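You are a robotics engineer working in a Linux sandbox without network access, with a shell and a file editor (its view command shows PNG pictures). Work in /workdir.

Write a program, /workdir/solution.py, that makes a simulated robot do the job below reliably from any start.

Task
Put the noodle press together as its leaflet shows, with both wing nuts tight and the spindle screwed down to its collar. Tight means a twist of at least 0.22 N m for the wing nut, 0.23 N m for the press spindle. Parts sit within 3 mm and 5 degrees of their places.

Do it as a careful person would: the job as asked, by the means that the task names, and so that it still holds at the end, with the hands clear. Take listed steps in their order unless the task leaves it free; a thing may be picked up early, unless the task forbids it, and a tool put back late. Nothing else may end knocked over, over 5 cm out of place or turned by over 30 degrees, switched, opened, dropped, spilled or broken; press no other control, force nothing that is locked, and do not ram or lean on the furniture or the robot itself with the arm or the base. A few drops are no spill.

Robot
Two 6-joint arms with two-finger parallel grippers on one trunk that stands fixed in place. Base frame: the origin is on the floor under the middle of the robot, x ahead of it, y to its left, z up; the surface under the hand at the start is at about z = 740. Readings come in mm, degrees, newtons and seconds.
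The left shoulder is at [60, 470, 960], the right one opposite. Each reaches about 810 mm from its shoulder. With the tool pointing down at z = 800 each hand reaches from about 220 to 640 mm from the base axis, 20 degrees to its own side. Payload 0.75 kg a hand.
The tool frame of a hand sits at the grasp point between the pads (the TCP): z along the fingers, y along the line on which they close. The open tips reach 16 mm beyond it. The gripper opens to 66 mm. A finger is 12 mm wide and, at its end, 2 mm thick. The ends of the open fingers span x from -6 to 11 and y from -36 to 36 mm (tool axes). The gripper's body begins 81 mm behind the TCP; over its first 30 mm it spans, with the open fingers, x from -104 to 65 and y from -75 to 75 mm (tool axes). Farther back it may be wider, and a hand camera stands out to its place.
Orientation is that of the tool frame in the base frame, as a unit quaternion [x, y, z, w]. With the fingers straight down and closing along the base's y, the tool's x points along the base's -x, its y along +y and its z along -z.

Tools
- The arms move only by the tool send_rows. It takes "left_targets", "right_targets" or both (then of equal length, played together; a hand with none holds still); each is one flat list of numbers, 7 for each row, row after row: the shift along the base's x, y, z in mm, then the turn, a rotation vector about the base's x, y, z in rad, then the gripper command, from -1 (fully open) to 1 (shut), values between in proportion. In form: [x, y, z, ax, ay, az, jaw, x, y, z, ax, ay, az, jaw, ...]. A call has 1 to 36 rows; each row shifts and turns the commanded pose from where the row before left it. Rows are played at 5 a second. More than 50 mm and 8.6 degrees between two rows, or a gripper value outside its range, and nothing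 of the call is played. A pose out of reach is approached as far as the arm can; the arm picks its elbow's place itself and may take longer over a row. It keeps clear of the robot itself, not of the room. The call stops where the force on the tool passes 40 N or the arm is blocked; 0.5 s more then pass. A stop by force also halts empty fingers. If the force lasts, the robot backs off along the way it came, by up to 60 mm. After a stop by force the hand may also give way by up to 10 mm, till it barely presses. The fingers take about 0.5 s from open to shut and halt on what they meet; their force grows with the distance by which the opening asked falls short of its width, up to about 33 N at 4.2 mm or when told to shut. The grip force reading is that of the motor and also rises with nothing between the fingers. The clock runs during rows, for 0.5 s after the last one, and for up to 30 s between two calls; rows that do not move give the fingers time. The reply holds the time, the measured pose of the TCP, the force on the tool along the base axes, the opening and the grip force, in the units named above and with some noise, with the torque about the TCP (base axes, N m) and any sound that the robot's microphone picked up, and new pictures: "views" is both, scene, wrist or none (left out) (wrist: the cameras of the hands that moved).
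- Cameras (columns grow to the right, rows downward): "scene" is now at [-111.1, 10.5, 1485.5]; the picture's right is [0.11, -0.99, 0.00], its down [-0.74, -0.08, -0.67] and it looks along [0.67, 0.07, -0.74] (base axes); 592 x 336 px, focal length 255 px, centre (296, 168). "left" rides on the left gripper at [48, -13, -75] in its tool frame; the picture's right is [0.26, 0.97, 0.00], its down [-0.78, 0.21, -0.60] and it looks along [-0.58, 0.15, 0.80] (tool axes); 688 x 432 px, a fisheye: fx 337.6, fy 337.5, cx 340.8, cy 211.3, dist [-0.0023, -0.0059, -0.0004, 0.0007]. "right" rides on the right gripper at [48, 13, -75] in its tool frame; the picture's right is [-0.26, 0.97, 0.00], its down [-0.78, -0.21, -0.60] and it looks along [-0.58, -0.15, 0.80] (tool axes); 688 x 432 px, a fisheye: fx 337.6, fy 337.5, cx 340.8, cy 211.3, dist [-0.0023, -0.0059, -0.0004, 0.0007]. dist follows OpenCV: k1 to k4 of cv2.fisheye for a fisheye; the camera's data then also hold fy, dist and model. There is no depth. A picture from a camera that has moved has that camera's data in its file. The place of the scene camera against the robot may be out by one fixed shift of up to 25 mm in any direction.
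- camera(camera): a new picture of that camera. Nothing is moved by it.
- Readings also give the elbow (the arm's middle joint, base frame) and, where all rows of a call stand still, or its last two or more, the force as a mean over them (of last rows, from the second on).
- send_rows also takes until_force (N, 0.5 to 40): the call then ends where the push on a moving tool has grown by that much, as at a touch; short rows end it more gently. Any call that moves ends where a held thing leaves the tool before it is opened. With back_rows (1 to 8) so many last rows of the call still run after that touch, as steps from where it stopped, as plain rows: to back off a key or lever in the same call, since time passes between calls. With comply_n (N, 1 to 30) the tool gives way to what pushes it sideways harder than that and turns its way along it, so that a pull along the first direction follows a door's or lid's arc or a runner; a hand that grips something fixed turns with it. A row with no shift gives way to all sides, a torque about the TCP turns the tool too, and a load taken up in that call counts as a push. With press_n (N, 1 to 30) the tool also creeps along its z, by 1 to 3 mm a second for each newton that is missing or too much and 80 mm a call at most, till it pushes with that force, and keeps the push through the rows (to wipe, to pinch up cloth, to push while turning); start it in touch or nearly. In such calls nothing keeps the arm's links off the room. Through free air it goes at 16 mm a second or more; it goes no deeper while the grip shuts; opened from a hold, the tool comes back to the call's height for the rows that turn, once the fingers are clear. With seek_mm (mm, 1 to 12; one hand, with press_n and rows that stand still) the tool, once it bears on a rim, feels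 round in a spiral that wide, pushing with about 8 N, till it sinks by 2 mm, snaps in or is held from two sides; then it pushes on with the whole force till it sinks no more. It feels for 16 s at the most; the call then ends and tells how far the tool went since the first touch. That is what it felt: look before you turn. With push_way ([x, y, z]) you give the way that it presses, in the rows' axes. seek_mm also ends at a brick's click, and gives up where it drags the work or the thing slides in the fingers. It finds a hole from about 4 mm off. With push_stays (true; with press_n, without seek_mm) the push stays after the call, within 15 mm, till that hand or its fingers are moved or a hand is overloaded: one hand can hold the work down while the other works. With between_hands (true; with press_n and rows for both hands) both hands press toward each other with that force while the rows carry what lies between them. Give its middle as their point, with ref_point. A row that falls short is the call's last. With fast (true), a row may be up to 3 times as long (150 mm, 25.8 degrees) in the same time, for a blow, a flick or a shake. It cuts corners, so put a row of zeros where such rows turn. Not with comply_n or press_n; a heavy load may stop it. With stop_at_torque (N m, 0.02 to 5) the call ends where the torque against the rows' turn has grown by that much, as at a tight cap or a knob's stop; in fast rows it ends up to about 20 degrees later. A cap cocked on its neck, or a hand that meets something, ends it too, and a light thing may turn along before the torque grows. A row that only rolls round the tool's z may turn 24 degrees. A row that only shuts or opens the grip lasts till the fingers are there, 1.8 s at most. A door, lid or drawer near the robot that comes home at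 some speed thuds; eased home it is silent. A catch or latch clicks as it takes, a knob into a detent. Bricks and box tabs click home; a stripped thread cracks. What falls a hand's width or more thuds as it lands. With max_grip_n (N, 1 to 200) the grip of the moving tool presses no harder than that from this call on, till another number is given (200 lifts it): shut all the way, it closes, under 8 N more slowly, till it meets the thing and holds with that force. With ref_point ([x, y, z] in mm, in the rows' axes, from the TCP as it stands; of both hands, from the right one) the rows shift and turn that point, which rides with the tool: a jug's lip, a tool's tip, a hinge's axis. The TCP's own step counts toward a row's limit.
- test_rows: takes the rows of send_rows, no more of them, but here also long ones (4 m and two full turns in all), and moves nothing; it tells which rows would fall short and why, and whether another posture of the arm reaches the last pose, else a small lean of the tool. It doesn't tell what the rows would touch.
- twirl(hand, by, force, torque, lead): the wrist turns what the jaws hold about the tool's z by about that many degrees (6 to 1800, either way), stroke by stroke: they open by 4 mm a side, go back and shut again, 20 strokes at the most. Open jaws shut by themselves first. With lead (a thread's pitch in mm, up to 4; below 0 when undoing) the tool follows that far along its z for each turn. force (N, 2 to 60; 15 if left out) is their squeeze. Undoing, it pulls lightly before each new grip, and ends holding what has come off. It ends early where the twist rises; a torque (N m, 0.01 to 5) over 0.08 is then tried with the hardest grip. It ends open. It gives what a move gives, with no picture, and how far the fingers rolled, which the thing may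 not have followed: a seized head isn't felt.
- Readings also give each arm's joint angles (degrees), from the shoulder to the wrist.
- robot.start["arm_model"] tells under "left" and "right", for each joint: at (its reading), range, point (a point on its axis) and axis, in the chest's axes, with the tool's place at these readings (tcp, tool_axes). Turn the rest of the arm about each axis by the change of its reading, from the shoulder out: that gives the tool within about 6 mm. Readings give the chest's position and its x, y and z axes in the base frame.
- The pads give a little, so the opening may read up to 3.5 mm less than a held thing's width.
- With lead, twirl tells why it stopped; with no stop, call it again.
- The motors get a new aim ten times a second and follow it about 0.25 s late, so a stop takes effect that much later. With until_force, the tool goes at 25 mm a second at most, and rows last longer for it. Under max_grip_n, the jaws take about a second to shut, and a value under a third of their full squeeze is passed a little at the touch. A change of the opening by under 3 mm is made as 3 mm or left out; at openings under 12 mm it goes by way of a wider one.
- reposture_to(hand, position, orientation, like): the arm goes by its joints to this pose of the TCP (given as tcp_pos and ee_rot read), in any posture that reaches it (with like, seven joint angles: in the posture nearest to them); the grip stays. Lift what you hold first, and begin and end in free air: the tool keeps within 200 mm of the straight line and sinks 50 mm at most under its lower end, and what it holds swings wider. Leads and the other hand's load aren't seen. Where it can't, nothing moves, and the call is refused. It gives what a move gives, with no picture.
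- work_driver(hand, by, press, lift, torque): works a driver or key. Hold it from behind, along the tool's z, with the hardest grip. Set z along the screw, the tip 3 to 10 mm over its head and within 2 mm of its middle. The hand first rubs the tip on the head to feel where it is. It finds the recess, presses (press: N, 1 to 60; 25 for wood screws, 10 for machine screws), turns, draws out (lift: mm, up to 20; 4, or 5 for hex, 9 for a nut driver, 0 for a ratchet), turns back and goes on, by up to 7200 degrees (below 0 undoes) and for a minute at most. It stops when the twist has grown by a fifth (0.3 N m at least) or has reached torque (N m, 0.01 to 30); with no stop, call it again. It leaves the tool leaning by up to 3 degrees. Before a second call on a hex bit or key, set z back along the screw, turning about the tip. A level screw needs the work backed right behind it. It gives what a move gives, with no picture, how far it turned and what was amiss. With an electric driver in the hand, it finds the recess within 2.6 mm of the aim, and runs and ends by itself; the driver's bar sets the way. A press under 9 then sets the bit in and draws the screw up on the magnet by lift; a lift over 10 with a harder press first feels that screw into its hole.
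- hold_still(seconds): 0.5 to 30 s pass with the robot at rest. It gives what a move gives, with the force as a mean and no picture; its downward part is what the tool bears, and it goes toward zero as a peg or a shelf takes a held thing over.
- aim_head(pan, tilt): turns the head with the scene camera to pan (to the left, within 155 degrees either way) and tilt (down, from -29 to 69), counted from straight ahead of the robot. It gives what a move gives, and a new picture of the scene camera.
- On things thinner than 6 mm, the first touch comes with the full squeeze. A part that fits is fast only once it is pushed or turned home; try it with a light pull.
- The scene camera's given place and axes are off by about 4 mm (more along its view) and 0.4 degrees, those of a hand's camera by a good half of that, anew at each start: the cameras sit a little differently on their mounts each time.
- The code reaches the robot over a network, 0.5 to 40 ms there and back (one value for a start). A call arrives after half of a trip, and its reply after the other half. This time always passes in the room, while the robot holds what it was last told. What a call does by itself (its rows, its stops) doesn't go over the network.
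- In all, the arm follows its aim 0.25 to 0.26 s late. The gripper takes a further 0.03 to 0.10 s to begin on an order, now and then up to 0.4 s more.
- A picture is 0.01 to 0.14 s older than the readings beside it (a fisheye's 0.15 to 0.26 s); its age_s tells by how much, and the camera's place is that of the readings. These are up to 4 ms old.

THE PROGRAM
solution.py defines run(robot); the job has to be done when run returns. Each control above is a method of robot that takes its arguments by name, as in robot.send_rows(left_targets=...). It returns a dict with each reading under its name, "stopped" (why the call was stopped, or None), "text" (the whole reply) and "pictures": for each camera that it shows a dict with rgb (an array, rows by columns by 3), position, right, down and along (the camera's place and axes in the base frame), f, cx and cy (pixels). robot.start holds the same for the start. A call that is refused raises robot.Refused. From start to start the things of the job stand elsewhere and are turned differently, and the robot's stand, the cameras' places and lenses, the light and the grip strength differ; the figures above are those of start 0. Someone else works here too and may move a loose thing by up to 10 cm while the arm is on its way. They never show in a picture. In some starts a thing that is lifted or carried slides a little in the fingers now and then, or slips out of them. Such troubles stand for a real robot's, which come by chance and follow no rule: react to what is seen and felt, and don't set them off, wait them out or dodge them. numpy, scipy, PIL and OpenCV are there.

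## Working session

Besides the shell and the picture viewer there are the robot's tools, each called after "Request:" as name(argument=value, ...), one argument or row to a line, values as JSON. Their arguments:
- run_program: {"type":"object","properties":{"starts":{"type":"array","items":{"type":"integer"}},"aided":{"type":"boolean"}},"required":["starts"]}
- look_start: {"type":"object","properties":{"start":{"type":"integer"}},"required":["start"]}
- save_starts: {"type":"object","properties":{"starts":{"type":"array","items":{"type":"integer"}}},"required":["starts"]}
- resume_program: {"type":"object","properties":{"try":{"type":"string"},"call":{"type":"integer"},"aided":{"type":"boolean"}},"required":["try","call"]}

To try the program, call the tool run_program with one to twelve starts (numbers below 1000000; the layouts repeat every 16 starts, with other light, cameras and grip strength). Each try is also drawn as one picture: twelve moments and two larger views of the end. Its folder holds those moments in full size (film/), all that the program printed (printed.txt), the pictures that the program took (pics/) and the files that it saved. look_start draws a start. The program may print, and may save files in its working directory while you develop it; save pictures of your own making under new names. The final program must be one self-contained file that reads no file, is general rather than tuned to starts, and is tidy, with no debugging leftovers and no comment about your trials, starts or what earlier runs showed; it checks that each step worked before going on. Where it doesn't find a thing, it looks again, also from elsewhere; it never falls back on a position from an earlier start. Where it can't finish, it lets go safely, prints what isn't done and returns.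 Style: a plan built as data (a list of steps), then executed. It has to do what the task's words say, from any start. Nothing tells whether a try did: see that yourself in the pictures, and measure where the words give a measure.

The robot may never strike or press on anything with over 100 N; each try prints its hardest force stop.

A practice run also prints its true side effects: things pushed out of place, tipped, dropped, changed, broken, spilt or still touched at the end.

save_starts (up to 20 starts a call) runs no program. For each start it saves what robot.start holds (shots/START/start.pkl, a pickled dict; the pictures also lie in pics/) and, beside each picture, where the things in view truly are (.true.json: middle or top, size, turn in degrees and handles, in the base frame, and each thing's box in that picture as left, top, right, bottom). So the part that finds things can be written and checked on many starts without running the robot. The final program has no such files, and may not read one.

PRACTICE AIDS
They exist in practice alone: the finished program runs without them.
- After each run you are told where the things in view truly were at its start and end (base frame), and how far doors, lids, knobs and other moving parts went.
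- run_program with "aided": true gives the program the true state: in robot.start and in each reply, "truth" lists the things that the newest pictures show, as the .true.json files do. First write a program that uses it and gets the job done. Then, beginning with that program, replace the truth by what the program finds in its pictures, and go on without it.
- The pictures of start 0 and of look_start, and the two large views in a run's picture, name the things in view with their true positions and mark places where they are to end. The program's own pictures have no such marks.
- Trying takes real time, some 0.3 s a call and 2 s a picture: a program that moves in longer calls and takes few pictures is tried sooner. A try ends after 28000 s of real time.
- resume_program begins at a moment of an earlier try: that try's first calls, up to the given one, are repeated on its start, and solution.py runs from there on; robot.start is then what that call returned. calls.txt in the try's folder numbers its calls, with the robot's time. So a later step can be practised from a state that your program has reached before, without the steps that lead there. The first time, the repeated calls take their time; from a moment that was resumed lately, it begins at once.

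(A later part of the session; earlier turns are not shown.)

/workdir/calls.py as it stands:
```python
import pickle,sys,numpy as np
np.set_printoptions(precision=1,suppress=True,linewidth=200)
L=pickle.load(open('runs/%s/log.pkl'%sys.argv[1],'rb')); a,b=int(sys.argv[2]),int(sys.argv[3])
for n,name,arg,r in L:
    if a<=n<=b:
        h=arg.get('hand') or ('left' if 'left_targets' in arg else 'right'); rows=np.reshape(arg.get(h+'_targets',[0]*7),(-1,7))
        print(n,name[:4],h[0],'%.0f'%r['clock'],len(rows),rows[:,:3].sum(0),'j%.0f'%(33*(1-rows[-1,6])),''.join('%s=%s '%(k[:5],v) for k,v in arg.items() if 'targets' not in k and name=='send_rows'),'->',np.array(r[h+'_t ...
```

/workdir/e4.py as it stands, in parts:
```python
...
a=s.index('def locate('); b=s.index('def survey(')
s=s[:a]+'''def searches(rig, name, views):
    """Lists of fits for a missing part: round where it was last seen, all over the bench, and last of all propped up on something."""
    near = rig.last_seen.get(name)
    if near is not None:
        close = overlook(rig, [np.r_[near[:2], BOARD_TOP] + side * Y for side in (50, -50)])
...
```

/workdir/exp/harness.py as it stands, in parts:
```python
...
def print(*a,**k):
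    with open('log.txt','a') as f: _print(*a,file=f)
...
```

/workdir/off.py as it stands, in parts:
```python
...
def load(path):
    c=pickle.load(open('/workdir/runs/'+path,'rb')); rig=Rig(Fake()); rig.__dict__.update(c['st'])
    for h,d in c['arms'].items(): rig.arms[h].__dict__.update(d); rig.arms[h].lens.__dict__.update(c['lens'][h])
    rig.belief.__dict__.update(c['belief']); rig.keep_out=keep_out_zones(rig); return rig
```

```bash
cd /workdir; ls runs/056_start133 | head -80 | tr '\n' ' '; ls runs/056_start133/pics | sed -n 1,400p | tr '\n' ' ' | cut -c1-3000; python3 calls.py 056_start133 325 420 | grep -v "\[0. 0. 0.\]" | grep " r " | cut -c1-160
```

```text
calls.txt cp_01.pkl cp_02.pkl cp_03.pkl cp_04.pkl cp_05.pkl cp_06.pkl cp_07.pkl cp_08.pkl cp_09.pkl cp_10.pkl cp_11.pkl cp_12.pkl cp_13.pkl cp_14.pkl film film.png log.pkl log.txt ov005.jpg ov008.jpg ov011.jpg ov013.jpg ov016.jpg ov019.jpg ov021.jpg ov023.jpg ov025.jpg ov028.jpg ov032.jpg ov034.jpg ov041.jpg ov043.jpg ov046.jpg ov048.jpg ov050.jpg ov052.jpg ov066.jpg ov069.jpg ov071.jpg ov073.jpg ov075.jpg ov083.jpg ov085.jpg ov090.jpg ov095.jpg ov100.jpg ov102.jpg ov110.jpg ov114.jpg ov117.jpg ov120.jpg ov122.jpg ov128.jpg ov130.jpg ov132.jpg ov134.jpg ov137.jpg ov139.jpg ov141.jpg ov148.jpg ov151.jpg ov153.jpg ov155.jpg ov157.jpg ov164.jpg ov166.jpg ov169.jpg ov174.jpg ov179.jpg ov181.jpg ov184.jpg ov190.jpg ov192.jpg ov194.jpg ov197.jpg ov200.jpg ov202.jpg ov204.jpg ov206.jpg 000_left.json 000_left.png 000_right.json 000_right.png 000_scene.json 000_scene.png 004_scene.json 004_scene.png 006_left.json 006_left.png 010_right.json 010_right.png 015_left.json 015_left.png 017_left.json 017_left.png 022_right.json 022_right.png 027_right.json 027_right.png 029_right.json 029_right.png 032_scene.json 032_scene.png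 035_left.json 035_left.png 039_left.json 039_left.png 045_right.json 045_right.png 047_right.json 047_right.png 056_right.json 056_right.png 058_left.json 058_left.png 062_left.json 062_left.png 064_left.json 064_left.png 067_left.json 067_left.png 069_left.json 069_left.png 086_right.json 086_right.png 090_left.json 090_left.png 092_left.json 092_left.png 095_left.json 095_left.png 097_left.json 097_left.png 1055_right.json 1055_right.png 106_left.json 106_left.png 109_right.json 109_right.png 115_right.json 115_right.png 120_right.json 120_right.png 126_right.json 126_right.png 128_right.json 128_right.png 137_right.json 137_right.png 142_left.json 142_left.png 146_left.json 146_left.png 149_left.json 149_left.png 151_left.json 151_left.png 158_left.json 158_left.png 160_right.json 160_right.png 162_right.json 162_right.png 165_right.json 165_right.png 168_right.json 168_right.png 170_right.json 170_right.png 173_right.json 173_right.png 180_right.json 180_right.png 184_left.json 184_left.png 186_left.json 186_left.png 188_left.json 188_left.png 190_left.json 190_left.png 198_left.json 198_left.png 201_right.json 201_right.png 204_right.json 204_right.png 209_right.json 209_right.png 215_right.json 215_right.png 217_right.json 217_right.png 220_right.json 220_right.png 227_right.json 227_right.png 229_right.json 229_right.png 231_right.json 231_right.png 234_right.json 234_right.png 238_right.json 238_right.png 240_right.json 240_right.png 242_right.json 242_right.png 244_right.json 244_right.png 254_right.json 254_right.png 257_left.json 257_left.png 260_left.json 260_left.png 266_left.json 266_left.png 267_left.json 267_left.png 270_left.json 270_left.png 272_left.json 272_left.png 289_right.json 289_right.png 291_right.json 291_right.png 293_right.json 293_right.png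 297_right.json 297_right.png 299_right.json 299_right.png 306_right.json 306_right.png 309_left.json 309_left.png 314_left.json 314_left.png 316_left.json 316_left.png 318_left.json 318_left.png 334_right.json 334_right.png 337_left.json 337_left.png 340_left.json 340_left.png 342_right.json 342_right.png 344_right.json 344_right.png 359_right.json 359_right.png 362_left.json 362_left.png 364_left.json 364_left.png 367_right.json 367_right.png 369_right.json 369_right.png 373_right.json 373_right.png 389_right.json 389_right.png 392_left.json 392_left.png 394_left.json 394_left.png 396_right.json 396_right.png 398_right.json 398_right.png 414_right.json 414_right.png 417_left.json 417_left.png 419_left.json 419_left.png 423_right.json 423_right.png 425_right.json 425_right.png 432_right.json 432_right.png 444_right.json 444_right.png 447_left.jso
325 send r 965 7 [ 0.1  0.  -3.5] j50  -> [359.9 148.9 777. ] F [-1 -3  2] w 49.8 
326 send r 967 5 [-0.  -0.  37.7] j50  -> [358.9 147.4 794.5] F [ 5  8 -4] w 49.8 
327 send r 967 1 [0.  0.  0.1] j50 views=wrist  -> [358.9 147.4 794.5] F [ 5  7 -4] w 49.8 
328 send r 970 8 [  5.   -7.3 -34.9] j50  -> [361.5 146.6 784.6] F [0 1 2] w 49.8 
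329 send r 972 7 [1.9 2.9 0.1] j50  -> [363.7 148.7 782.6] F [-2 -2  2] w 49.8 
330 send r 973 6 [ 0.1  0.1 -3.1] j50  -> [362.9 148.1 777.9] F [-3 -5  3] w 49.8 
331 send r 975 7 [ 0.2  0.  -4.4] j50  -> [363.4 148.7 777. ] F [-1 -1  2] w 49.8 
332 send r 977 3 [ 0.6  4.6 17.6] j0 max_g=200  -> [362.  149.9 777.1] F [ 5  6 -1] w 31.9 
333 send r 978 6 [-2.2  0.9 39. ] j0  -> [358.8 143.2 777.9] F [ 14  24 -15] w 31.9 
334 send r 980 3 [-0.3 -0.6 -8.9] j45  -> [360.9 148.6 798.7] F [ 0  1 -3] w 44.8 
336 send r 983 8 [-0.3  2.3 75.2] j45  -> [362.5 153.4 873.9] F [ 2  4 -3] w 44.8 
337 send r 988 20 [  98.7 -443.4  426.5] j45  -> [ 468.6 -279.9 1326.9] F [4 1 5] w 44.8 
338 send r 992 20 [-147.9 -142.4 -271.4] j45  -> [ 316.6 -425.7 1059.9] F [4 1 2] w 44.8 
341 send r 1005 15 [-81.6 279.7 -94.7] j66  -> [ 235.5 -150.   966.1] F [ 1 -1  3] w 65.9 
343 send r 1009 15 [  84.7 -280.5  100.9] j66  -> [ 316.  -425.7 1061.9] F [ 0  0 -4] w 65.9 
348 send r 1030 36 [  40.4  574.3 -231.2] j50  -> [359.4 138.1 822.9] F [ -6 -10   3] w 50.0 
350 send r 1033 5 [ -2.3  -1.3 -28.8] j50  -> [358.3 138.1 796.8] F [-5 -7  2] w 50.0 
352 send r 1036 10 [8.  0.7 2.1] j50  -> [359.7 141.5 798.2] F [-5 -9  3] w 50.0 
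353 send r 1039 10 [-1.2 -2.4 -4.6] j50  -> [358.8 139.4 794.2] F [-6 -9  2] w 50.0 
354 send r 1041 8 [  0.2  -0.4 -14.8] j50  -> [359.1 139.  781.4] F [-2 -3  3] w 50.0 
355 send r 1043 7 [ 0.1  0.  -4.5] j50  -> [359.5 138.8 776.5] F [-6 -9  3] w 49.8 
356 send r 1044 3 [-2.2  1.8  8.5] j0 max_g=200  -> [359.3 139.  776.5] F [5 8 1] w 31.7 
357 send r 1046 6 [-0.8  0.  38.6] j0  -> [355.1 131.5 778.8] F [ 11  19 -14] w 31.7 
358 send r 1047 3 [-0.3 -0.6 -8.6] j45  -> [356.8 135.2 793.3] F [ 1  1 -4] w 44.8 
360 send r 1050 8 [ 0.1  2.  68.4] j45  -> [358.  139.2 861.6] F [ 0  1 -4] w 44.8 
361 send r 1055 21 [ 111.3 -173.1  256.4] j45  -> [ 475.8  -22.1 1130.2] F [7 6 0] w 44.8 
362 send r 1060 20 [-155.5 -399.3  -88.3] j45  -> [ 318.3 -425.2 1057.5] F [4 1 2] w 44.8 
365 send r 1072 15 [-84.9 280.  -92.4] j66  -> [ 233.4 -149.1  969.3] F [ 1 -1  2] w 65.7 
366 send r 1073 1 [0.  0.  0.1] j66 views=wrist  -> [ 233.2 -149.1  969.1] F [1 0 2] w 65.7 
367 send r 1077 15 [  88.  -280.5   98.1] j66  -> [ 318.3 -423.4 1059.3] F [ 0  1 -3] w 65.7 
373 send r 1099 20 [-16.6 276.8  39.7] j50  -> [ 303.2 -153.2 1100.7] F [-5 -4 -3] w 49.8 
374 send r 1104 20 [  54.5  281.4 -270.5] j50  -> [356.3 124.4 825. ] F [-4 -9  2] w 49.8 
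376 send r 1106 5 [ -2.8   2.5 -29.8] j50  -> [353.1 127.  795.1] F [ -5 -10   3] w 49.8 
378 send r 1110 10 [ 3.6 -5.9 -9.6] j50  -> [354.7 125.1 788.5] F [-1 -2  3] w 49.8 
379 send r 1112 10 [-1.9  1.6  1.9] j50  -> [352.  126.  787.4] F [-5 -6  2] w 49.8 
380 send r 1114 7 [ 3.   3.9 -6.4] j50  -> [354.7 129.1 780.3] F [-6 -9  2] w 49.8 
381 send r 1116 7 [ 0.1  0.  -4.2] j50  -> [355.1 130.1 778.2] F [-5 -6  3] w 49.8 
382 send r 1118 5 [-0.2 -0.5 37.4] j50  -> [353.7 126.9 797.4] F [ 4  9 -4] w 49.8 
384 send r 1121 10 [ -2.6  -3.2 -26.1] j50  -> [353.7 127.6 792.9] F [0 2 2] w 49.8 
385 send r 1123 8 [ -7.2  -0.3 -17.1] j50  -> [351.9 124.7 776.6] F [1 1 2] w 49.8 
386 send r 1125 7 [1.9 3.1 0.4] j50  -> [351.3 125.8 773. ] F [-6 -8  3] w 49.8 
387 send r 1126 3 [2.3 0.7 8.5] j0 max_g=200  -> [351.2 124.8 773. ] F [0 2 0] w 31.9 
388 send r 1128 6 [ 0.9  1.4 43.5] j0  -> [347.6 117.3 777.8] F [  3   5 -13] w 31.9 
389 send r 1129 3 [ -1.9  -3.4 -13.4] j45  -> [350.6 122.4 792.9] F [ 0  1 -3] w 44.8 
391 send r 1132 8 [ 1.5  3.4 68.8] j45  -> [353.  127.7 858.6] F [ 1  1 -4] w 44.8 
392 send r 1138 24 [  88.7 -292.6  224.7] j45  -> [ 445.1 -156.4 1102.4] F [5 5 2] w 44.8 
393 send r 1143 24 [-127.5 -267.9  -53. ] j45  -> [ 316.7 -423.7 1059.5] F [4 2 2] w 44.8 
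394 send r 1147 15 [-80.7 277.6 -94. ] j66  -> [ 237.  -149.6  967.7] F [ 0 -1  1] w 65.9 
396 send r 1152 16 [  83.1 -280.8   99.4] j66  -> [ 316.4 -427.5 1062.3] F [ 0  1 -4] w 65.9 
401 send r 1170 20 [-15.8 282.3  39.8] j50  -> [ 303.8 -150.7 1103. ] F [-4 -4 -3] w 50.0 
402 send r 1175 19 [  44.7  272.5 -275.2] j50  -> [345.7 119.8 822.3] F [ -5 -11   2] w 50.0 
403 send r 1175 1 [0.  0.  0.1] j50 views=wrist  -> [345.8 119.8 822.3] F [ -6 -10   2] w 50.0 
404 send r 1177 5 [  5.1  -6.2 -31.8] j50  -> [348.5 117.4 794.3] F [1 1 2] w 50.0 
406 send r 1180 10 [-1.8  1.4 -4.6] j50  -> [346.4 119.6 790.4] F [1 1 2] w 50.0 
407 send r 1183 8 [  2.3   2.3 -10.2] j50  -> [347.5 119.5 776. ] F [-6 -8  2] w 50.0 
408 send r 1184 7 [ 0.1  0.1 -4.4] j50  -> [347.7 119.1 772.8] F [-5 -9  4] w 50.0 
409 send r 1186 3 [-1.7  2.2  8.7] j0 max_g=200  -> [347.1 118.9 773.4] F [-5 -9  0] w 31.7 
410 send r 1188 6 [ 0.4  2.1 44. ] j0  -> [345.8 115.5 791.2] F [  7  12 -10] w 31.7 
411 send r 1193 25 [  55.3 -245.4  191.8] j0  -> [ 406.7 -117.1 1003. ] F [ 8  6 -4] w 31.7 
```

```bash
cd /workdir; cat dshots.py; cat calls.py
```

```text
import pickle,glob,time
exec(''.join(open(f).read() for f in sorted(glob.glob('/workdir/src/*.py'))))
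np.set_printoptions(precision=1,suppress=True,linewidth=200)
H=open('/workdir/exp/harness.py').read(); exec(H[H.index('NAMES='):H.index('DEV=')])
def load(run):
    out=[]
    for s in pickle.load(open('/workdir/runs/%s/shots.pkl'%run,'rb')):
        v=View(s['picture']); v.pose=s['pose']; v.owner=s['owner']; v.tag=s['tag']; v.truth=s['truth']; v.blockers=[]
        for h,((fore,tool),w) in s['arms'].items():
            upper=pose(shoulder(h),align(Z,fore[:3,3]-shoulder(h)))
            v.blockers+=[(sh,T,2.5) for sh,T in hand_bodies(tool,w)+[(LINK,fore),(LINK,upper)] if h!=v.owner or sh in FINGERS.values()]
        out.append(v)
    return out
def drawn(v,bodies,sc=1,box=None):
    im=cv2.resize(np.clip(v.rgb,0,255).astype('uint8')[...,::-1],None,fx=sc,fy=sc,interpolation=cv2.INTER_CUBIC)
    if bodies:
        e=Edges(v,bodies,step=3.0/max(sc/1.5,1))
        for p in e.uv: cv2.circle(im,tuple(int(x) for x in np.rint((p+0.5)*sc-0.5)),0 if sc<2 else 1,(0,255,0),-1)
    if box is not None:
        u,r=box; im=cv2.getRectSubPix(im,(int(2*r*sc),)*2,tuple(map(float,(u+0.5)*sc)))
    return im if v.owner=='scene' else im[::-1,::-1].copy()
def sheet(ims,cols,path='/workdir/pics/a.png'):
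    Hh,W=max(i.shape[0] for i in ims),max(i.shape[1] for i in ims); ims=[np.pad(i,((0,Hh-i.shape[0]),(0,W-i.shape[1]),(0,0))) for i in ims]
    while len(ims)%cols: ims.append(0*ims[0])
    cv2.imwrite(path,np.vstack([np.hstack(ims[i:i+cols]) for i in range(0,len(ims),cols)]))
def truths(V):
    tt={}; nuts=[]
    for v in V:
        tt.update({k:x for k,x in truth_things(v.truth).items() if not k.startswith('nut')})
        for t in v.truth:
            if t['name']=='wing nut':
                nuts=[n for n in nuts if np.linalg.norm(np.array(t['centre'])-n['centre'])>15]+[t]
    B=tt['base'][1]
    def floor(p):
        q=np.abs(apply(inv(B),p)); return np.where((q[:,0]<170)&(q[:,1]<370),752.,np.where((q[:,0]<230)&(q[:,1]<480),740.,np.nan))
    return tt,nuts,B,floor
import json
def run_views(run):
    """(call, view with the read pose, reply) for each picture of a run"""
    L=pickle.load(open('/workdir/runs/%s/log.pkl'%run,'rb')); files=[f for f in sorted(glob.glob('/workdir/runs/%s/pics/*.png'%run)) if '/000_' not in f]; metas=[json.load(open(f[:-3]+'json')) for f in files]; out=[]
    for n,nm,a,r in L:
        for h,p in r.get('pictures',{}).items():
            k=min(range(len(files)),key=lambda k:np.abs(np.array(metas[k]['position'])-p['position']).sum())
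            v=View(dict(p,rgb=cv2.imread(files[k])[...,::-1])); v.owner=h; v.truth=r.get('truth',[])
            v.blockers=[(sh,T,4) for sh,T in hand_bodies(pose(r[h+'_tcp_pos'],Rotation.from_quat(r[h+'_ee_rot']).as_matrix()),r[h+'_gripper_width'])[1:]] if h!='scene' else []
            out.append((n,v,r))
    return out
def shots(run,only=None):
    """views of a run in the belief's world (new format)"""
    files=[f for f in sorted(glob.glob('/workdir/runs/%s/pics/*.png'%run)) if '/000_' not in f]; metas=[json.load(open(f[:-3]+'json')) for f in files]; out={}
    for s in pickle.load(open('/workdir/runs/%s/shots.pkl'%run,'rb')):
        if only and s['n'] not in only: continue
        p=s['picture']; k=min(range(len(files)),key=lambda k:np.abs(np.array(metas[k]['position'])-p['position']).sum()+50*np.abs(np.array(metas[k]['along'])-p['along']).sum()+0.001*abs(int(files[k].split('/')[-1][:3] if files[k].split('/')[-1][3]=='_' else files[k].split('/')[-1][:4])-s['n']))
        v=View(dict(p,rgb=cv2.imread(files[k])[...,::-1])); v.pose=s['pose']; v.owner=s['owner']; v.truth=s['truth']; v.blockers=[]; v.things=s['things']; v.world=s['world']; v.file=files[k]; v.n=s['n']
        for h,((fore,tool),w) in s['arms'].items():
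            upper=pose(shoulder(h),align(Z,fore[:3,3]-shoulder(h)))
            v.blockers+=[(sh,T,2.5) for sh,T in hand_bodies(tool,w)+[(LINK,fore),(LINK,upper)] if h!=v.owner or sh in FINGERS.values()]
        out[s['n']]=v
    return out
def crop(v,p,r=60,size=240,bodies=()):
    im=drawn(v,bodies,2,(v.project(np.array(p,float)),r)); im=cv2.resize(im,(size,size),interpolation=cv2.INTER_CUBIC); cv2.putText(im,str(v.n),(3,14),0,0.5,(0,255,0),1); return im
import pickle,sys,numpy as np
np.set_printoptions(precision=1,suppress=True,linewidth=200)
L=pickle.load(open('runs/%s/log.pkl'%sys.argv[1],'rb')); a,b=int(sys.argv[2]),int(sys.argv[3])
for n,name,arg,r in L:
    if a<=n<=b:
        h=arg.get('hand') or ('left' if 'left_targets' in arg else 'right'); rows=np.reshape(arg.get(h+'_targets',[0]*7),(-1,7))
        print(n,name[:4],h[0],'%.0f'%r['clock'],len(rows),rows[:,:3].sum(0),'j%.0f'%(33*(1-rows[-1,6])),''.join('%s=%s '%(k[:5],v) for k,v in arg.items() if 'targets' not in k and name=='send_rows'),'->',np.array(r[h+'_tcp_pos']),'F',np.round(r[h+'_contact_force']).astype(int),'w',r[h+'_gripper_width'],(r['stopped'] or '')[:50])
```

```bash
cd /workdir; python3 -c "
import cv2,numpy as np
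d='runs/056_start133/pics/'
ims=[cv2.imread(d+f)[::-1,::-1] for f in ['334_right.png','342_right.png','344_right.png','359_right.png']]
cv2.imwrite('pics/a.png',np.vstack([np.hstack(ims[:2]),np.hstack(ims[2:])]))
"; grep -n "" runs/056_start133/calls.txt | sed -n '300,312p' | cut -c1-200; cat src/h_rig.py
```

```text
300:300 894.5 s send_rows
301:301 897.1 s send_rows
302:302 899.7 s send_rows
303:303 901.8 s send_rows
304:304 903.7 s send_rows
305:305 905.1 s send_rows
306:306 906.8 s send_rows
307:307 908.1 s send_rows
308:308 909.0 s send_rows
309:309 911.2 s send_rows
310:310 916.4 s send_rows
311:311 921.2 s send_rows
312:312 928.1 s send_rows


# -------------------------------------------------------- the robot, as a rig
FULL_OPENING = 66.0
STRAIGHT_DOWN = rot(Y, 180)


class Setback(Exception):
    """Something didn't go as planned; the step may be tried again."""


class Blocked(Setback):
    """There is no free way."""


class Lost(Setback):
    """A part isn't where it was believed to be."""


class Arm:
    """An arm's readings, and what it was last told.

    aim is where the joints would be if nothing held the hand back. They sag under the arm's weight, and friction
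    leaves each of them short by its play; side (-1 to 1) is where in the play it stands. bias is what else is amiss.
    """
    PLAY = np.radians([0.29, 0.07, 0.37, 0.13, 0.06, 0.37])
    SWING = np.radians([0.7, 1.0, 0.8, 1.0, 0.8, 0.8])  # a turn that surely frees a joint
    MOST_BIAS = np.radians(3.0)
    STIFFNESS = np.array([43, 265, 227, 10, 37, 10.4])  # N m for each radian
    WEIGHT = np.array([0, 13.1, 7.3, 0, 0, 0])  # N at the wrist that the motors leave to each joint's stiffness

    def __init__(self, hand, reply):
        self.hand = hand
        self.q = self.aim = read_joints(hand, reply)
        self.side, self.bias = np.zeros(6), np.zeros(6)
        self.opening, self.width = FULL_OPENING, reply[hand + "_gripper_width"]
        self.held, self.held_width = None, 0.0
        self.lens = View(reply["pictures"][hand])
        self.lens.pose = inv(forward(hand, self.q)) @ self.lens.pose
        self.mounts = [self.lens.pose]  # readings of the camera's pose in the tool frame
        self.asked = self.command()
        if np.linalg.norm(rotvec(self.asked[:3, :3] @ STRAIGHT_DOWN)) < 0.02:  # the rest of the lean is sag, too
            self.asked[:3, :3] = STRAIGHT_DOWN

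    def sees(self, points):
        """Which points (in the tool frame) the camera has in view, past the open fingers."""
        flat, eye = points.reshape(-1, 3), self.lens.pose[:3, 3]
        free = np.isinf(self.lens.cast([(*body, 2.0) for body in hand_bodies(np.eye(4), FULL_OPENING)[1:]], unit(flat - eye))[0])
        return (free & self.lens.inside(self.lens.project(flat), 15)).reshape(points.shape[:-1])

    def give(self):
        """How far the joints sag at their aim, and how much play they have there."""
        tools = forward(self.hand, self.aim + 1e-4 * np.eye(7, 6))
        tip, wrist = (10 * (z[:6] - z[6]) for z in (tools[:, 2, 3], tools[:, 2, 3] - TOOL * tools[:, 2, 2]))
        torque = self.WEIGHT * wrist + 0.8 * (tip - wrist) + 0.5 * bool(self.held) * tip
        return torque / self.STIFFNESS, self.PLAY + np.radians([0, 1.33, 0, 0, 0, 0]) * np.abs(wrist)

    def command(self):
        """The pose to ask for, so that the joints come to rest at their aim."""
        sag, play = self.give()
        return forward(self.hand, self.aim + self.bias + sag + play * self.side)

    def rows(self, path):
        """Rows that take the joints along a path of postures."""
        rows = []
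        for q in path:
            moves = np.abs(q - self.aim) * LEVERS > 0.12
            self.side, self.aim = np.where(moves, np.sign(q - self.aim), self.side), np.where(moves, q, self.aim)
            step = difference(self.command(), self.asked)
            only_rolls = np.linalg.norm(step[:3]) < 0.1 and np.linalg.norm(np.cross(step[3:], self.asked[:3, 2])) < 3e-4
            parts = 1 + int(max(np.linalg.norm(step[:3]) / 49.5, np.degrees(np.linalg.norm(step[3:])) / (23.5 if only_rolls else 8.55)))
            step = np.r_[np.round(step[:3] / parts, 1), np.round(step[3:] / parts, 4)]  # no finer than the robot counts
            self.asked = pose(self.asked[:3, 3] + parts * step[:3], Rotation.from_rotvec(parts * step[3:]).as_matrix() @ self.asked[:3, :3])
            rows += [[*step, 1 - 2 * self.opening / FULL_OPENING]] * parts
        return rows

    def stopped(self):
        """After a stop, rows count from the pose that keeps the tool where it is."""
        self.relax()
        self.asked = forward(self.hand, self.q + 0.76 * self.give()[0])

    def learn(self):
        """Puts what the joints fell short by, in free air, down to bias."""
        self.bias, self.aim = np.clip(self.bias + self.aim - self.q, -self.MOST_BIAS, self.MOST_BIAS), self.q

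    def relax(self):
        """From the next row on, the arm stays where it is and pushes nowhere."""
        self.aim, self.side = self.q, np.zeros(6)


def eased(length, step):
    """Shares of a way that start and end slowly and are at most one step apart."""
    n = int(np.ceil(length / step)) + 2 * (length > 0.5 * step) + (length == 0)
    speeds = np.minimum(np.minimum(np.arange(1, n + 1), np.arange(n, 0, -1) ** 1.5), 3)
    return np.cumsum(speeds) / speeds.sum()


def between(A, B, shares):
    """Poses on the straight way from A to B."""
    d = difference(B, A)
    return np.array([pose(A[:3, 3] + s * d[:3], Rotation.from_rotvec(s * d[3:]).as_matrix() @ A[:3, :3]) for s in shares])


class Rig:
    """Moves the arms, takes pictures, and keeps what is believed about the robot and the things around it."""

    def __init__(self, robot):
        self.robot, self.reply = robot, robot.start
        self.arms = {hand: Arm(hand, robot.start) for hand in HANDS}
        self.belief = Belief()
        self.keep_out = []  # (shape, pose) of spaces that the arms stay out of
        self.last_seen = {}  # for each part that is missing, a point near which it should be
        self.misses = []  # (hand, tool pose) of the grasps that failed

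    def call(self, name, **arguments):
        self.reply = getattr(self.robot, name)(**arguments)
        for hand, arm in self.arms.items():
            q, arm.width = read_joints(hand, self.reply), self.reply[hand + "_gripper_width"]
            if np.abs(q - arm.q).max() > 1e-3:
                self.belief.moved(hand, np.linalg.norm(q - arm.q))
            arm.q = q
        return self.reply

    # Where things are.
    def tool(self, hand, x=None):
        return self.belief.tool(hand, self.arms[hand].q, x)

    def where(self, name, x=None):
        carrier = self.belief.carrier(name)
        frame = np.eye(4) if carrier is None else self.tool(carrier, x) if carrier in HANDS else self.where(carrier, x)
        return frame @ self.belief.local(name, x)

    def grip(self, hand):
        """The held part's pose in the tool frame."""
        return self.belief.local(self.arms[hand].held)

    def bodies(self, but=()):
        return [(shape_of(name), self.where(name)) for name in self.belief.anchors if name not in but]

    def middle(self, name):
        return apply(self.where(name), shape_of(name).centre) if name in self.belief.anchors else self.last_seen[name]

    def inland(self, points):
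        """How far points are inside the board's edges."""
        return np.min(KIT["board"].corners.max(0)[:2] - np.abs(apply(inv(self.where("board")), points)[:, :2]), 1)

    def lose(self, name):
        """Gives up the belief about where a part is."""
        self.last_seen[name] = self.middle(name)
        self.belief.anchors.pop(name, None)
        for arm in self.arms.values():
            if arm.held == name:
                arm.held = None

    def jolted(self, mm=0.7):
        """The press stands loose, so a push may have shifted it."""
        self.belief.loosen("base", "pose", spread_of((mm, mm, 0), (0, 0, 0.45 * mm)))

    def arm_bodies(self, hand, q=None):
        arm = self.arms[hand]
        forearm, tool = self.belief.links(hand, arm.q if q is None else q)
        upper = pose(shoulder(hand), align(Z, forearm[:3, 3] - shoulder(hand)))
        return hand_bodies(tool, arm.width) + [(LINK, forearm), (LINK, upper)]

    def obstacles(self, hand):
        return self.keep_out + self.bodies([self.arms[hand].held]) + self.arm_bodies(other(hand))

    def clearance(self, hand, opening=None, bodies=None):
        """A function that tells the room which an arm, with what it holds, has in each of some postures."""
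        arm, bodies = self.arms[hand], bodies or self.obstacles(hand)

        def room(q):
            forearms, tools = self.belief.links(hand, q)
            least = hand_clearance(forearms, tools, opening or (arm.width if arm.held else max(arm.opening, 1)), bodies).min(0)
            if arm.held:
                least = np.minimum(least, PART_CLOUDS[kind_of(arm.held)].clearance(tools @ self.grip(hand), bodies))
            return least

        return room

    # Moving.
    def send(self, hand, rows, **options):
        """True if the rows were played to their end."""
        arm = self.arms[hand]
        for part in np.array_split(rows, (len(rows) + 35) // 36):
            reply = self.call("send_rows", **{hand + "_targets": part.ravel().tolist()}, **options)
            name, done = arm.held, not (reply["stopped"] or "out of reach" in reply["text"] or "press_n" in options)
            if not done:
                arm.stopped()
            if name and ("left the tool" in (reply["stopped"] or "") or arm.width < 0.4 * arm.held_width):
                arm.stopped()
                self.lose(name)
                raise Lost("the %s has slipped out of the fingers" % name)
            if not done:
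                return False
        return True

    def play(self, hand, path, still=1, touching=False, **options):
        """Sends an arm along a path. True if it wasn't stopped. With touching, a lag is put down to contact."""
        arm = self.arms[hand]
        done = self.send(hand, arm.rows([*path] + [path[-1] if len(path) else arm.aim] * still), **options)
        if done and not touching and len(path):
            arm.learn()
        return done

    def travel(self, hand, goal, speed=40.0):
        """Takes an arm to a posture, round all that is in the way. If it can be, a load stays low and over the board."""
        arm = self.arms[hand]
        ends, room = np.array([arm.aim, goal]), self.clearance(hand)
        room_at_ends, leeway_at_ends, places = room(ends) - 0.5, leeway(ends).min(1) - 0.12, forward(hand, ends)[:, :3, 3]

        def free(q):
            away = np.linalg.norm((q[:, None] - ends) * LEVERS, axis=2)
            needed = np.minimum((room_at_ends + 0.1 * away).min(1), ROOMY - 1)
            return (room(q) > needed) & (leeway(q).min(1) > np.minimum((leeway_at_ends + away / 500).min(1), 0))

        def safe(ceiling, margin, q):
            points = forward(hand, q)[:, :3, 3]
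            inland = self.inland(places) - 15 + 0.6 * cdist(points[:, :2], places[:, :2])
            return free(q) & (points[:, 2] < ceiling) & (self.inland(points) > np.minimum(inland.min(1), margin))

        low, high = places[:, 2].max() + 20, max(*places[:, 2], 1040) + 60
        bounds = ((low, 70), (low, min(*self.inland(places) - 15, 35)), (high, 70)) if arm.held else ()
        for allowed in [partial(safe, *bound) for bound in bounds] + [free]:
            way = find_way(arm.aim, goal, allowed)
            if way:
                break
        else:
            raise Blocked("no free way for the %s arm" % hand)
        path = []
        for a, b in zip(way, way[1:]):
            tools = forward(hand, np.linspace(a, b, 11))
            steps = np.array([difference(B, A) for A, B in zip(tools, tools[1:])])
            length = 10 * max(np.linalg.norm(steps[:, :3], axis=1).max(), 380 * np.linalg.norm(steps[:, 3:], axis=1).max())
            path += [a + s * (b - a) for s in eased(length, speed)]
        if not self.play(hand, path):
            raise Setback("the %s arm was stopped on its way" % hand)

    def reachable(self, hand, tool):
        """A tool pose, leant toward the shoulder if it would stretch the elbow: a straight arm can't be steered."""
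        lean = rot(np.cross(shoulder(hand) - tool[:3, 3], tool[:3, 2]), 0.25)
        for _ in range(120):
            if np.degrees(self.belief.joints(hand, tool)[2]) > 27:
                break
            tool = pose(tool[:3, 3], lean @ tool[:3, :3])
        return tool

    def line(self, hand, goal, speed=15.0):
        """The path that takes the tool straight to a pose."""
        start, goal = self.belief.tool(hand, self.arms[hand].aim), self.reachable(hand, goal)
        d = difference(goal, start)
        length = max(np.linalg.norm(d[:3]), 200 * np.linalg.norm(d[3:]))
        return self.belief.joints(hand, between(start, goal, eased(length, speed)))

    def glide(self, hand, goal, speed=15.0, **options):
        return self.play(hand, self.line(hand, goal, speed), **options)

    def settle(self, hand, goal, within=1.2, tries=5, back=Z):
        """Brings the tool to a pose in free air. Each try comes in the same way, so that friction errs alike."""
        arm, goal = self.arms[hand], self.reachable(hand, goal)
        q = self.belief.joints(hand, goal)
        away = self.belief.joints(hand, self.reachable(hand, shifted(goal, 12 * back))) - q
        away = np.where(away < 0, -1, 1) * np.maximum(np.abs(away), arm.SWING)
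        for _ in range(tries):
            d = difference(goal, self.tool(hand))
            height = d[:3] @ back
            if np.linalg.norm(d[:3] - height * back) < within and abs(height) < 2 * within and np.linalg.norm(d[3:]) < within / 80:
                return True
            self.play(hand, [(arm.aim + q + away) / 2] + [q + share * away for share in (1, 1, 0.75, 0.5, 0.3, 0.15, 0.05, 0)])
        return False

    def stir(self, hand, down, sideways, torque):
        """Pushes a part that is on its way in lightly down and to all sides in turn (N), and twists it to and fro (N m)."""
        arm = self.arms[hand]
        give = jacobian(hand, arm.q)[[0, 1, 2, 5]] / [[1000], [1000], [1000], [1]] / arm.STIFFNESS
        loads = [(sideways * np.cos(a), sideways * np.sin(a), -down, torque * np.sin(1.5 * a)) for a in np.arange(24) * np.pi / 6]
        self.play(hand, arm.q + np.array(loads + [(0, 0, -down, 0)]) @ give, touching=True)

    def swirl(self, hand, goal, radius=3.5):
        """Takes the tool round a pose in three ever smaller circles."""
        goal = self.reachable(hand, goal)
        spiral = np.linspace(radius, 0, 35)[:, None] * turns(2, np.arange(35) * np.pi / 6)[:, :, 0]
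        self.play(hand, self.belief.joints(hand, np.array([shifted(goal, offset) for offset in spiral])))

    def anchor(self, hand):
        """In free air: sends the arm to the very pose that the rows are believed to count from. A stop leaves that in doubt."""
        asked = self.arms[hand].asked
        with suppress(self.robot.Refused):
            self.call("reposture_to", hand=hand, position=asked[:3, 3].tolist(), like=list(self.reply[hand + "_joint angles"]),
                      orientation=Rotation.from_matrix(asked[:3, :3]).as_quat().tolist())

    def fingers(self, hand, opening, pushing=False, force=200):
        """Opens or shuts the fingers. Unless it is to go on pushing, the arm relaxes first."""
        arm = self.arms[hand]
        if not pushing:
            arm.relax()
        rows = arm.rows([arm.aim])
        arm.opening = float(np.clip(opening, 0, FULL_OPENING))
        if opening:  # a light grip has to stay light until it is open
            self.send(hand, rows + arm.rows([arm.aim] * 2))
            rows = []
        self.send(hand, rows + arm.rows([arm.aim] * 2), max_grip_n=force)

    # Looking.
    def picture(self, camera, reply=None):
        """A view whose camera(x) gives its camera's pose for a state x of the belief."""
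        if reply is None and camera == "scene":
            reply = self.robot.camera(camera=camera)
        elif reply is None:
            self.play(camera, [], views="wrist")
            reply = self.reply
        view, belief = View(reply["pictures"][camera]), self.belief
        view.owner, view.found, view.missing = camera, {}, {}
        if camera == "scene":
            read = view.pose
            view.camera = lambda x: read @ twist(belief.part(camera, "mount", x))
        else:
            q, mounts = self.arms[camera].q, self.arms[camera].mounts
            mounts.append(inv(forward(camera, q)) @ view.pose)
            mount = mounts[0] @ twist(np.mean([untwist(inv(mounts[0]) @ T) for T in mounts], 0))
            view.camera = lambda x: belief.tool(camera, q, x) @ mount @ twist(belief.part(camera, "mount", x))
        return self.place(view)

    def place(self, view):
        view.pose = view.camera(self.belief.x)
        view.blockers = [(shape, T, 2.5) for hand in HANDS for shape, T in self.arm_bodies(hand)
                         if hand != view.owner or shape in FINGERS.values()]
        return view

    def gauge(self, view):
        """Corrects the place of a hand's camera by the outline of its own, empty fingers."""
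        hand = view.owner

        def measure(spread):
            fit = Fit([view], hand_bodies(self.tool(hand), self.arms[hand].width)[1:], self.tool(hand), spread).search()
            return fit if fit.share > 0.5 else None

        view.blockers = []
        fit = self.belief.observe(lambda x: inv(view.camera(x)) @ self.tool(hand, x), measure)
        self.place(view)
        return fit

    def see(self, view, name, share=0.27):
        """Corrects the belief by what a view shows of a thing. True if that share of its edges showed."""
        shape, held = shape_of(name), self.belief.carrier(name) in HANDS
        needed = 25 if name in ("base", "board") else 5 if held and self.belief.carrier(name) != view.owner else 10

        def frame(x):
            return self.where(name, x) @ pose(shape.centre)

        def measure(spread):
            fit = (LoadFit if held else Fit)([view], [(shape, self.where(name))], frame(None), spread, self.bodies([name])).search()
            view.missing[name] = fit.expected > 80 and fit.share < 0.2
            return fit if fit.support > needed and fit.share > share and fit.z @ fit.z < 25 else None

        view.found[name] = self.belief.observe(lambda x: inv(view.camera(x)) @ frame(x), measure) is not None
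        self.place(view)
        return view.found[name]

    def look(self, camera, *names):
        """Takes a picture, and corrects the belief by the base and by the named things in it."""
        view = self.picture(camera)
        self.see(view, "base")
        if view.missing["base"]:
            self.refind_base(view)
        for name in names:
            self.see(view, name)
        return view

    def refind_base(self, view):
        """The base should show plainly in this view, and doesn't: looks for it farther and farther off."""
        for mm in (8, 20, 45):
            self.jolted(mm)
            if self.see(view, "base"):
                break
        raise Setback("the press has shifted")


def other(hand):
    return HANDS[1 - HANDS.index(hand)]
```

View /workdir/pics/a.png

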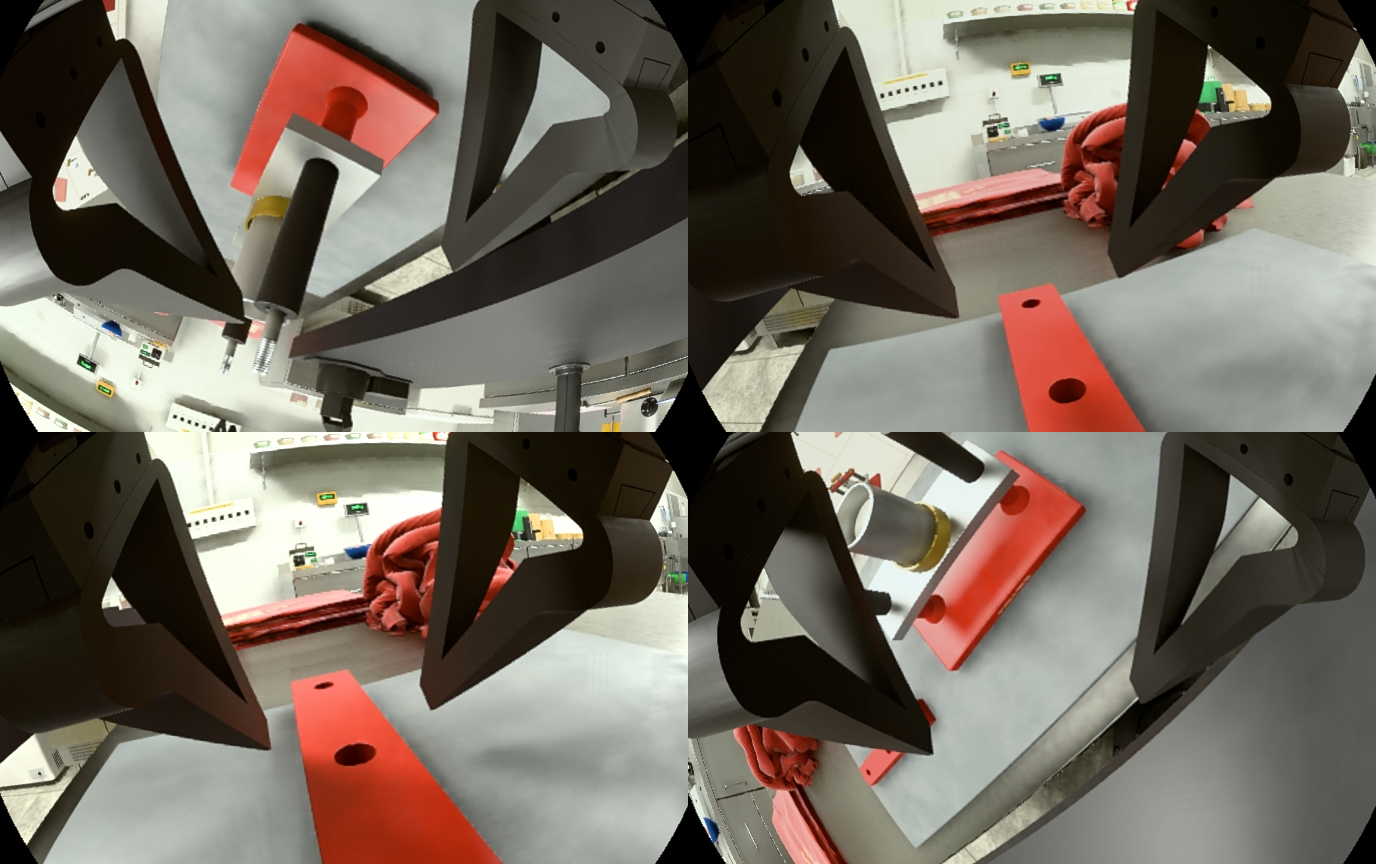

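```bash
cd /workdir; cat > t36.py <<'E'
import pickle,sys,glob,numpy as np
np.set_printoptions(precision=2,suppress=True,linewidth=200)
L=pickle.load(open('runs/056_start133/log.pkl','rb'))
for n,name,arg,r in L:
    if n in (304,305,306,307,309,325,326,331,332,333,334,356,357,358,387,388,389,409,410,411):
        print(n,np.array(r['right_joint angles']),r['right_contact_force'],r['right_wrist_torque'],r['right_grasp_force'],r['right_elbow'])
for n,name,arg,r in L:
    if n in (306,333): print(r['text'][:900])
for n,name,arg,r in L:
    if 280<n<412:
        for t in r.get('truth',[]):
            if 'bar' in t['name'] and 'barrel' not in t['name']: print(n,{k:v for k,v in t.items() if k in('name','centre','turn','size','yaw','turn_deg')})
E
python3 t36.py | cut -c1-300 | uniq -f1 | head -70
```

```text
304 [ 59.1  63.8   0.   48.5  32.1  32.7 -44. ] [-7.7, -9.3, 4.4] [-0.08, 0.02, -0.01] 0.0 [212.1, -215.9, 1039.0]
305 [ 59.1  63.9   0.   48.4  31.9  32.9 -44. ] [3.1, 3.6, 0.8] [0.04, 0.04, 0.09] 33.3 [212.1, -217.0, 1038.9]
306 [ 59.1  62.    0.   50.5  29.8  35.3 -41.5] [7.0, 9.8, -11.5] [0.11, -0.04, -0.04] 33.2 [210.0, -219.0, 1048.0]
307 [ 59.1  61.2   0.   50.1  29.9  35.1 -41.5] [-0.3, 0.0, -2.6] [-0.04, 0.01, -0.01] 0.0 [210.2, -219.9, 1051.9]
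309 [ 59.1  55.7   0.   49.2  27.   38.6 -37.6] [1.3, 1.5, -4.0] [0.1, -0.06, 0.01] 0.0 [203.9, -228.0, 1080.0]
325 [ 59.8  63.5   0.   46.9  25.1  37.7 -37.6] [-1.4, -2.8, 1.9] [-0.09, 0.05, 0.01] 0.1 [208.1, -215.1, 1041.0]
326 [ 59.8  61.6   0.   47.1  23.8  40.  -35.9] [5.4, 8.1, -4.5] [0.07, -0.01, 0.0] 0.0 [206.9, -216.9, 1049.9]
331 [ 59.7  63.2   0.   48.   25.5  35.9 -38.2] [-0.7, -1.1, 1.9] [-0.11, 0.07, -0.01] 0.1 [209.0, -216.1, 1042.1]
332 [ 59.8  63.2   0.   48.1  25.8  35.5 -38.5] [4.8, 5.9, -1.0] [-0.2, 0.23, 0.12] 32.9 [208.1, -215.0, 1041.8]
333 [ 59.8  62.3   0.   48.9  24.1  37.5 -36.3] [14.0, 23.8, -14.8] [0.24, -0.06, -0.01] 33.3 [206.9, -216.0, 1047.0]
334 [ 59.8  60.7   0.   48.6  24.3  37.8 -36.4] [0.2, 0.7, -3.3] [-0.01, -0.04, -0.03] 0.0 [206.1, -219.1, 1055.0]
356 [ 59.6  60.8   0.   52.6  26.1  34.6 -38.3] [5.1, 8.5, 0.8] [-0.33, -0.05, -0.12] 33.5 [206.9, -219.1, 1054.9]
357 [ 59.7  59.6   0.   53.5  24.   37.1 -35.5] [11.4, 18.8, -14.5] [0.17, -0.07, 0.02] 32.5 [205.9, -221.1, 1060.1]
358 [ 59.7  58.4   0.   53.4  24.1  37.2 -35.5] [0.9, 0.6, -3.8] [0.04, -0.07, -0.02] 0.1 [204.9, -222.2, 1065.8]
387 [ 60.2  60.1   0.   52.1  19.   40.7 148.2] [0.5, 1.7, 0.0] [-0.21, -0.03, 0.02] 33.2 [204.0, -217.7, 1058.1]
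388 [ 60.2  59.2   0.   52.   17.5  44.4 150.1] [3.1, 5.1, -12.7] [0.07, -0.03, 0.05] 33.0 [202.9, -220.0, 1062.2]
389 [ 60.2  58.    0.   52.   17.7  43.8 150.1] [0.4, 0.7, -2.8] [0.02, -0.06, -0.05] 0.0 [201.7, -221.9, 1068.0]
409 [ 60.9  60.7   0.   49.2  14.3  46.5 152.1] [-4.9, -8.7, 0.0] [0.23, -0.02, -0.02] 33.2 [202.0, -216.0, 1055.0]
410 [ 60.9  58.8   0.   49.2  13.6  49.5 153.2] [7.3, 12.5, -10.2] [0.07, -0.02, 0.03] 33.0 [200.0, -219.1, 1064.0]
411 [ 37.2  15.7   0.   84.3  23.4  64.6 122.6] [8.5, 6.5, -4.2] [0.01, 0.11, -0.05] 32.8 [169.9, -385.7, 1233.0]
clock: 906.8
left_tcp_pos: [508.3, 120.0, 927.4]
left_ee_rot: [0.867, -0.332, 0.11, 0.354]
left_contact_force: [-8.1, 2.4, 0.6]
left_wrist_torque: [0.01, -0.11, 0.01]
left_gripper_width: 65.5
left_grasp_force: 0.0
left_joint angles: [25.0, 35.1, 0.0, 74.3, 46.9, 61.6, 143.1]
left_elbow: [260.0, 377.0, 1171.0]
right_tcp_pos: [360.7, 145.2, 779.2]
right_ee_rot: [-0.611, 0.717, 0.24, 0.234]
right_contact_force: [7.0, 9.8, -11.5]
right_wrist_torque: [0.11, -0.04, -0.04]
right_gripper_width: 31.7
right_grasp_force: 33.2
right_joint angles: [59.1, 62.0, 0.0, 50.5, 29.8, 35.3, -41.5]
right_elbow: [210.0, -219.0, 1048.0]
right joints allow a turn about the tool's z of: [210.0, -130.0]
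chest position: [0.1, -0.0, 960.0]
chest axes: [[1.0, 0.0, -0.0001], [0.0, 1.0, 0.0], [0.0001, 0.0, 1.0]]
head pan, tilt: [0.0, 48.0]
clock: 978.4
left_tcp_pos: [252.4, 106.7, 971.5]
left_ee_rot: [0.713, -0.246, 0.651, 0.085]
left_contact_force: [1.1, -4.2, -3.2]
left_wrist_torque: [0.02, 0.02, 0.04]
left_gripper_width: 65.5
left_grasp_force: 0.0
left_joint angles: [86.8, 9.1, 0.0, 136.6, -110.9, 67.1, -43.8]
left_elbow: [65.8, 364.0, 1247.2]
right_tcp_pos: [358.8, 143.2, 777.9]
right_ee_rot: [-0.617, 0.723, 0.218, 0.224]
right_contact_force: [14.0, 23.8, -14.8]
right_wrist_torque: [0.24, -0.06, -0.01]
right_gripper_width: 31.9
right_grasp_force: 33.3
right_joint angles: [59.8, 62.3, 0.0, 48.9, 24.1, 37.5, -36.3]
right_elbow: [206.9, -216.0, 1047.0]
right joints allow a turn about the tool's z of: [210.0, -140.0]
chest position: [0.0, -0.0, 960.0]
chest axes: [[1.0, 0.0, 0.0], [0.0, 1.0, 0.0], [0.0, 0.0, 1.0]]
head pan, tilt: [0.0, 48.0]
281 {'name': 'cross bar', 'centre': [362.0, 159.0, 760.0], 'size': [176.0, 32.0, 16.0], 'yaw': -95.0}
306 {'name': 'cross bar', 'centre': [356.0, 149.0, 762.0], 'size': [176.0, 32.0, 16.0], 'yaw': -95.0}
307 {'name': 'cross bar', 'centre': [356.0, 149.0, 760.0], 'size': [176.0, 32.0, 16.0], 'yaw': -95.0}
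332 {'name': 'cross bar', 'centre': [358.0, 149.0, 760.0], 'size': [176.0, 32.0, 16.0], 'yaw': -95.0}
333 {'name': 'cross bar', 'centre': [355.0, 142.0, 760.0], 'size': [176.0, 32.0, 16.0], 'yaw': -95.0}
334 {'name': 'cross bar', 'centre': [355.0, 141.0, 760.0], 'size': [176.0, 32.0, 16.0], 'yaw': -95.0}
357 {'name': 'cross bar', 'centre': [352.0, 133.0, 762.0], 'size': [176.0, 32.0, 16.0], 'yaw': -96.0}
358 {'name': 'cross bar', 'centre': [351.0, 133.0, 760.0], 'size': [176.0, 32.0, 16.0], 'yaw': -96.0}
```

```bash
cd /workdir; cat > t36.py <<'E'
import pickle,sys,glob,numpy as np
np.set_printoptions(precision=1,suppress=True,linewidth=200)
for f in sorted(glob.glob('runs/05[036]_*/log.pkl')+glob.glob('runs/04[03]_*/log.pkl')):
    L=pickle.load(open(f,'rb'))
    for i,(n,name,arg,r) in enumerate(L[:-2]):
        if name=='send_rows' and arg.get('max_grip_n')==200:
            h='left' if 'left_targets' in arg else 'right'
            if arg[h+'_targets'][-1]==1 and 29<r[h+'_gripper_width']<33:
                n2,_,a2,r2=L[i+1]
                if h+'_targets' not in a2: continue
                rows=np.reshape(a2[h+'_targets'],(-1,7))
                p=np.array(r[h+'_tcp_pos']); sh=np.array([60,470 if h=='left' else -470,960])
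                print(f[5:-8],n,h[0],p,'reach %.0f'%np.linalg.norm((p-sh)[:2]),'cmd %.0f'%rows[:,2].sum(),'rose %.0f'%(r2[h+'_tcp_pos'][2]-p[2]),np.array(r2[h+'_contact_force']),r[h+'_gripper_width'])
E
python3 t36.py
```

```text
040_start32 284 l [435.3 296.4 769.2] reach 414 cmd 38 rose 25 [  0.1   0.  -10.7] 32.0
040_start52 307 l [481.8 260.1 767.1] reach 471 cmd 39 rose 25 [ 1.1  0.1 -9.9] 31.9
040_start55 285 l [478.9 234.4 768.2] reach 481 cmd 35 rose 22 [  8.1  -1.4 -10.6] 31.8
040_start61 296 l [483.7 346.  768.6] reach 441 cmd 38 rose 25 [  1.5   0.7 -10.5] 32.0
043_start65 293 l [331.2 334.7 768.3] reach 303 cmd 34 rose 27 [  1.3  -1.  -10.1] 31.7
043_start66 1488 l [430.5 290.5 767.7] reach 412 cmd 36 rose 23 [ -0.7  -1.  -11. ] 31.7
043_start70 287 l [488.2 225.8 773.1] reach 493 cmd 35 rose 20 [  6.7  -2.2 -12. ] 31.7
043_start73 290 l [441.2 199.8 769.9] reach 467 cmd 35 rose 22 [  5.3  -2.7 -12.7] 32.0
043_start74 291 l [480.2 223.1 768.6] reach 487 cmd 34 rose 20 [  6.5  -2.2 -11.4] 31.8
050_start82 272 l [429.4 289.9 766.6] reach 411 cmd 36 rose 23 [  0.2   0.2 -10. ] 31.9
050_start82 295 l [473.5 272.1 765.6] reach 458 cmd 38 rose 22 [  0.3   0.  -10.6] 31.9
050_start86 367 l [488.3 227.1 773.6] reach 492 cmd 35 rose 22 [  6.8  -0.6 -11.6] 31.9
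050_start89 298 l [440.4 199.3 769.4] reach 467 cmd 34 rose 21 [  5.8  -1.7 -12. ] 31.7
050_start93 351 l [485.1 347.  771.9] reach 443 cmd 38 rose 23 [ -0.1  -0.8 -10.8] 31.8
050_start94 303 l [469.4 266.7 755.1] reach 457 cmd 35 rose 22 [  7.   -1.6 -11.1] 31.9
053_start111 283 l [379.9 284.4 768. ] reach 370 cmd 36 rose 25 [ -0.5  -0.3 -10.7] 31.9
053_start112 290 l [434.  296.2 769.3] reach 412 cmd 37 rose 25 [  2.9  -1.1 -11.2] 32.0
053_start113 300 l [332.  335.9 768.8] reach 303 cmd 34 rose 26 [ -0.8   0.5 -10. ] 31.8
053_start115 302 l [377.4 315.4 769.6] reach 353 cmd 35 rose 25 [ -1.5   0.3 -10.4] 31.8
053_start119 420 l [479.5 234.2 768.2] reach 481 cmd 35 rose 21 [  7.1  -1.5 -11.6] 31.9
053_start122 324 l [479.5 220.9 768.5] reach 488 cmd 35 rose 21 [  6.4  -2.6 -11.6] 31.9
056_start127 282 l [380.1 283.8 768. ] reach 370 cmd 36 rose 24 [ -0.4   0.7 -10.2] 31.9
056_start130 308 l [428.9 289.4 766.1] reach 411 cmd 36 rose 23 [ 0.3  0.1 -9.6] 31.9
056_start131 294 l [377.9 314.7 769.7] reach 354 cmd 35 rose 26 [  1.   -0.2 -11. ] 32.0
056_start133 305 r [367.6 154.6 776.5] reach 696 cmd 38 rose 3 [  7.    9.8 -11.5] 31.7
056_start133 332 r [362.  149.9 777.1] reach 690 cmd 39 rose 1 [ 14.   23.8 -14.8] 31.9
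056_start133 356 r [359.3 139.  776.5] reach 679 cmd 39 rose 2 [ 11.4  18.8 -14.5] 31.7
056_start133 387 r [351.2 124.8 773. ] reach 662 cmd 44 rose 5 [  3.1   5.1 -12.7] 31.9
056_start133 409 r [347.1 118.9 773.4] reach 655 cmd 44 rose 18 [  7.3  12.5 -10.2] 31.7
056_start139 300 l [429.7 336.5 767.9] reach 393 cmd 36 rose 24 [ -0.6  -1.4 -10.5] 32.0
056_start142 308 l [546.8 272.1 755.2] reach 525 cmd 36 rose 20 [  9.7  -1.7 -11.4] 31.8
```

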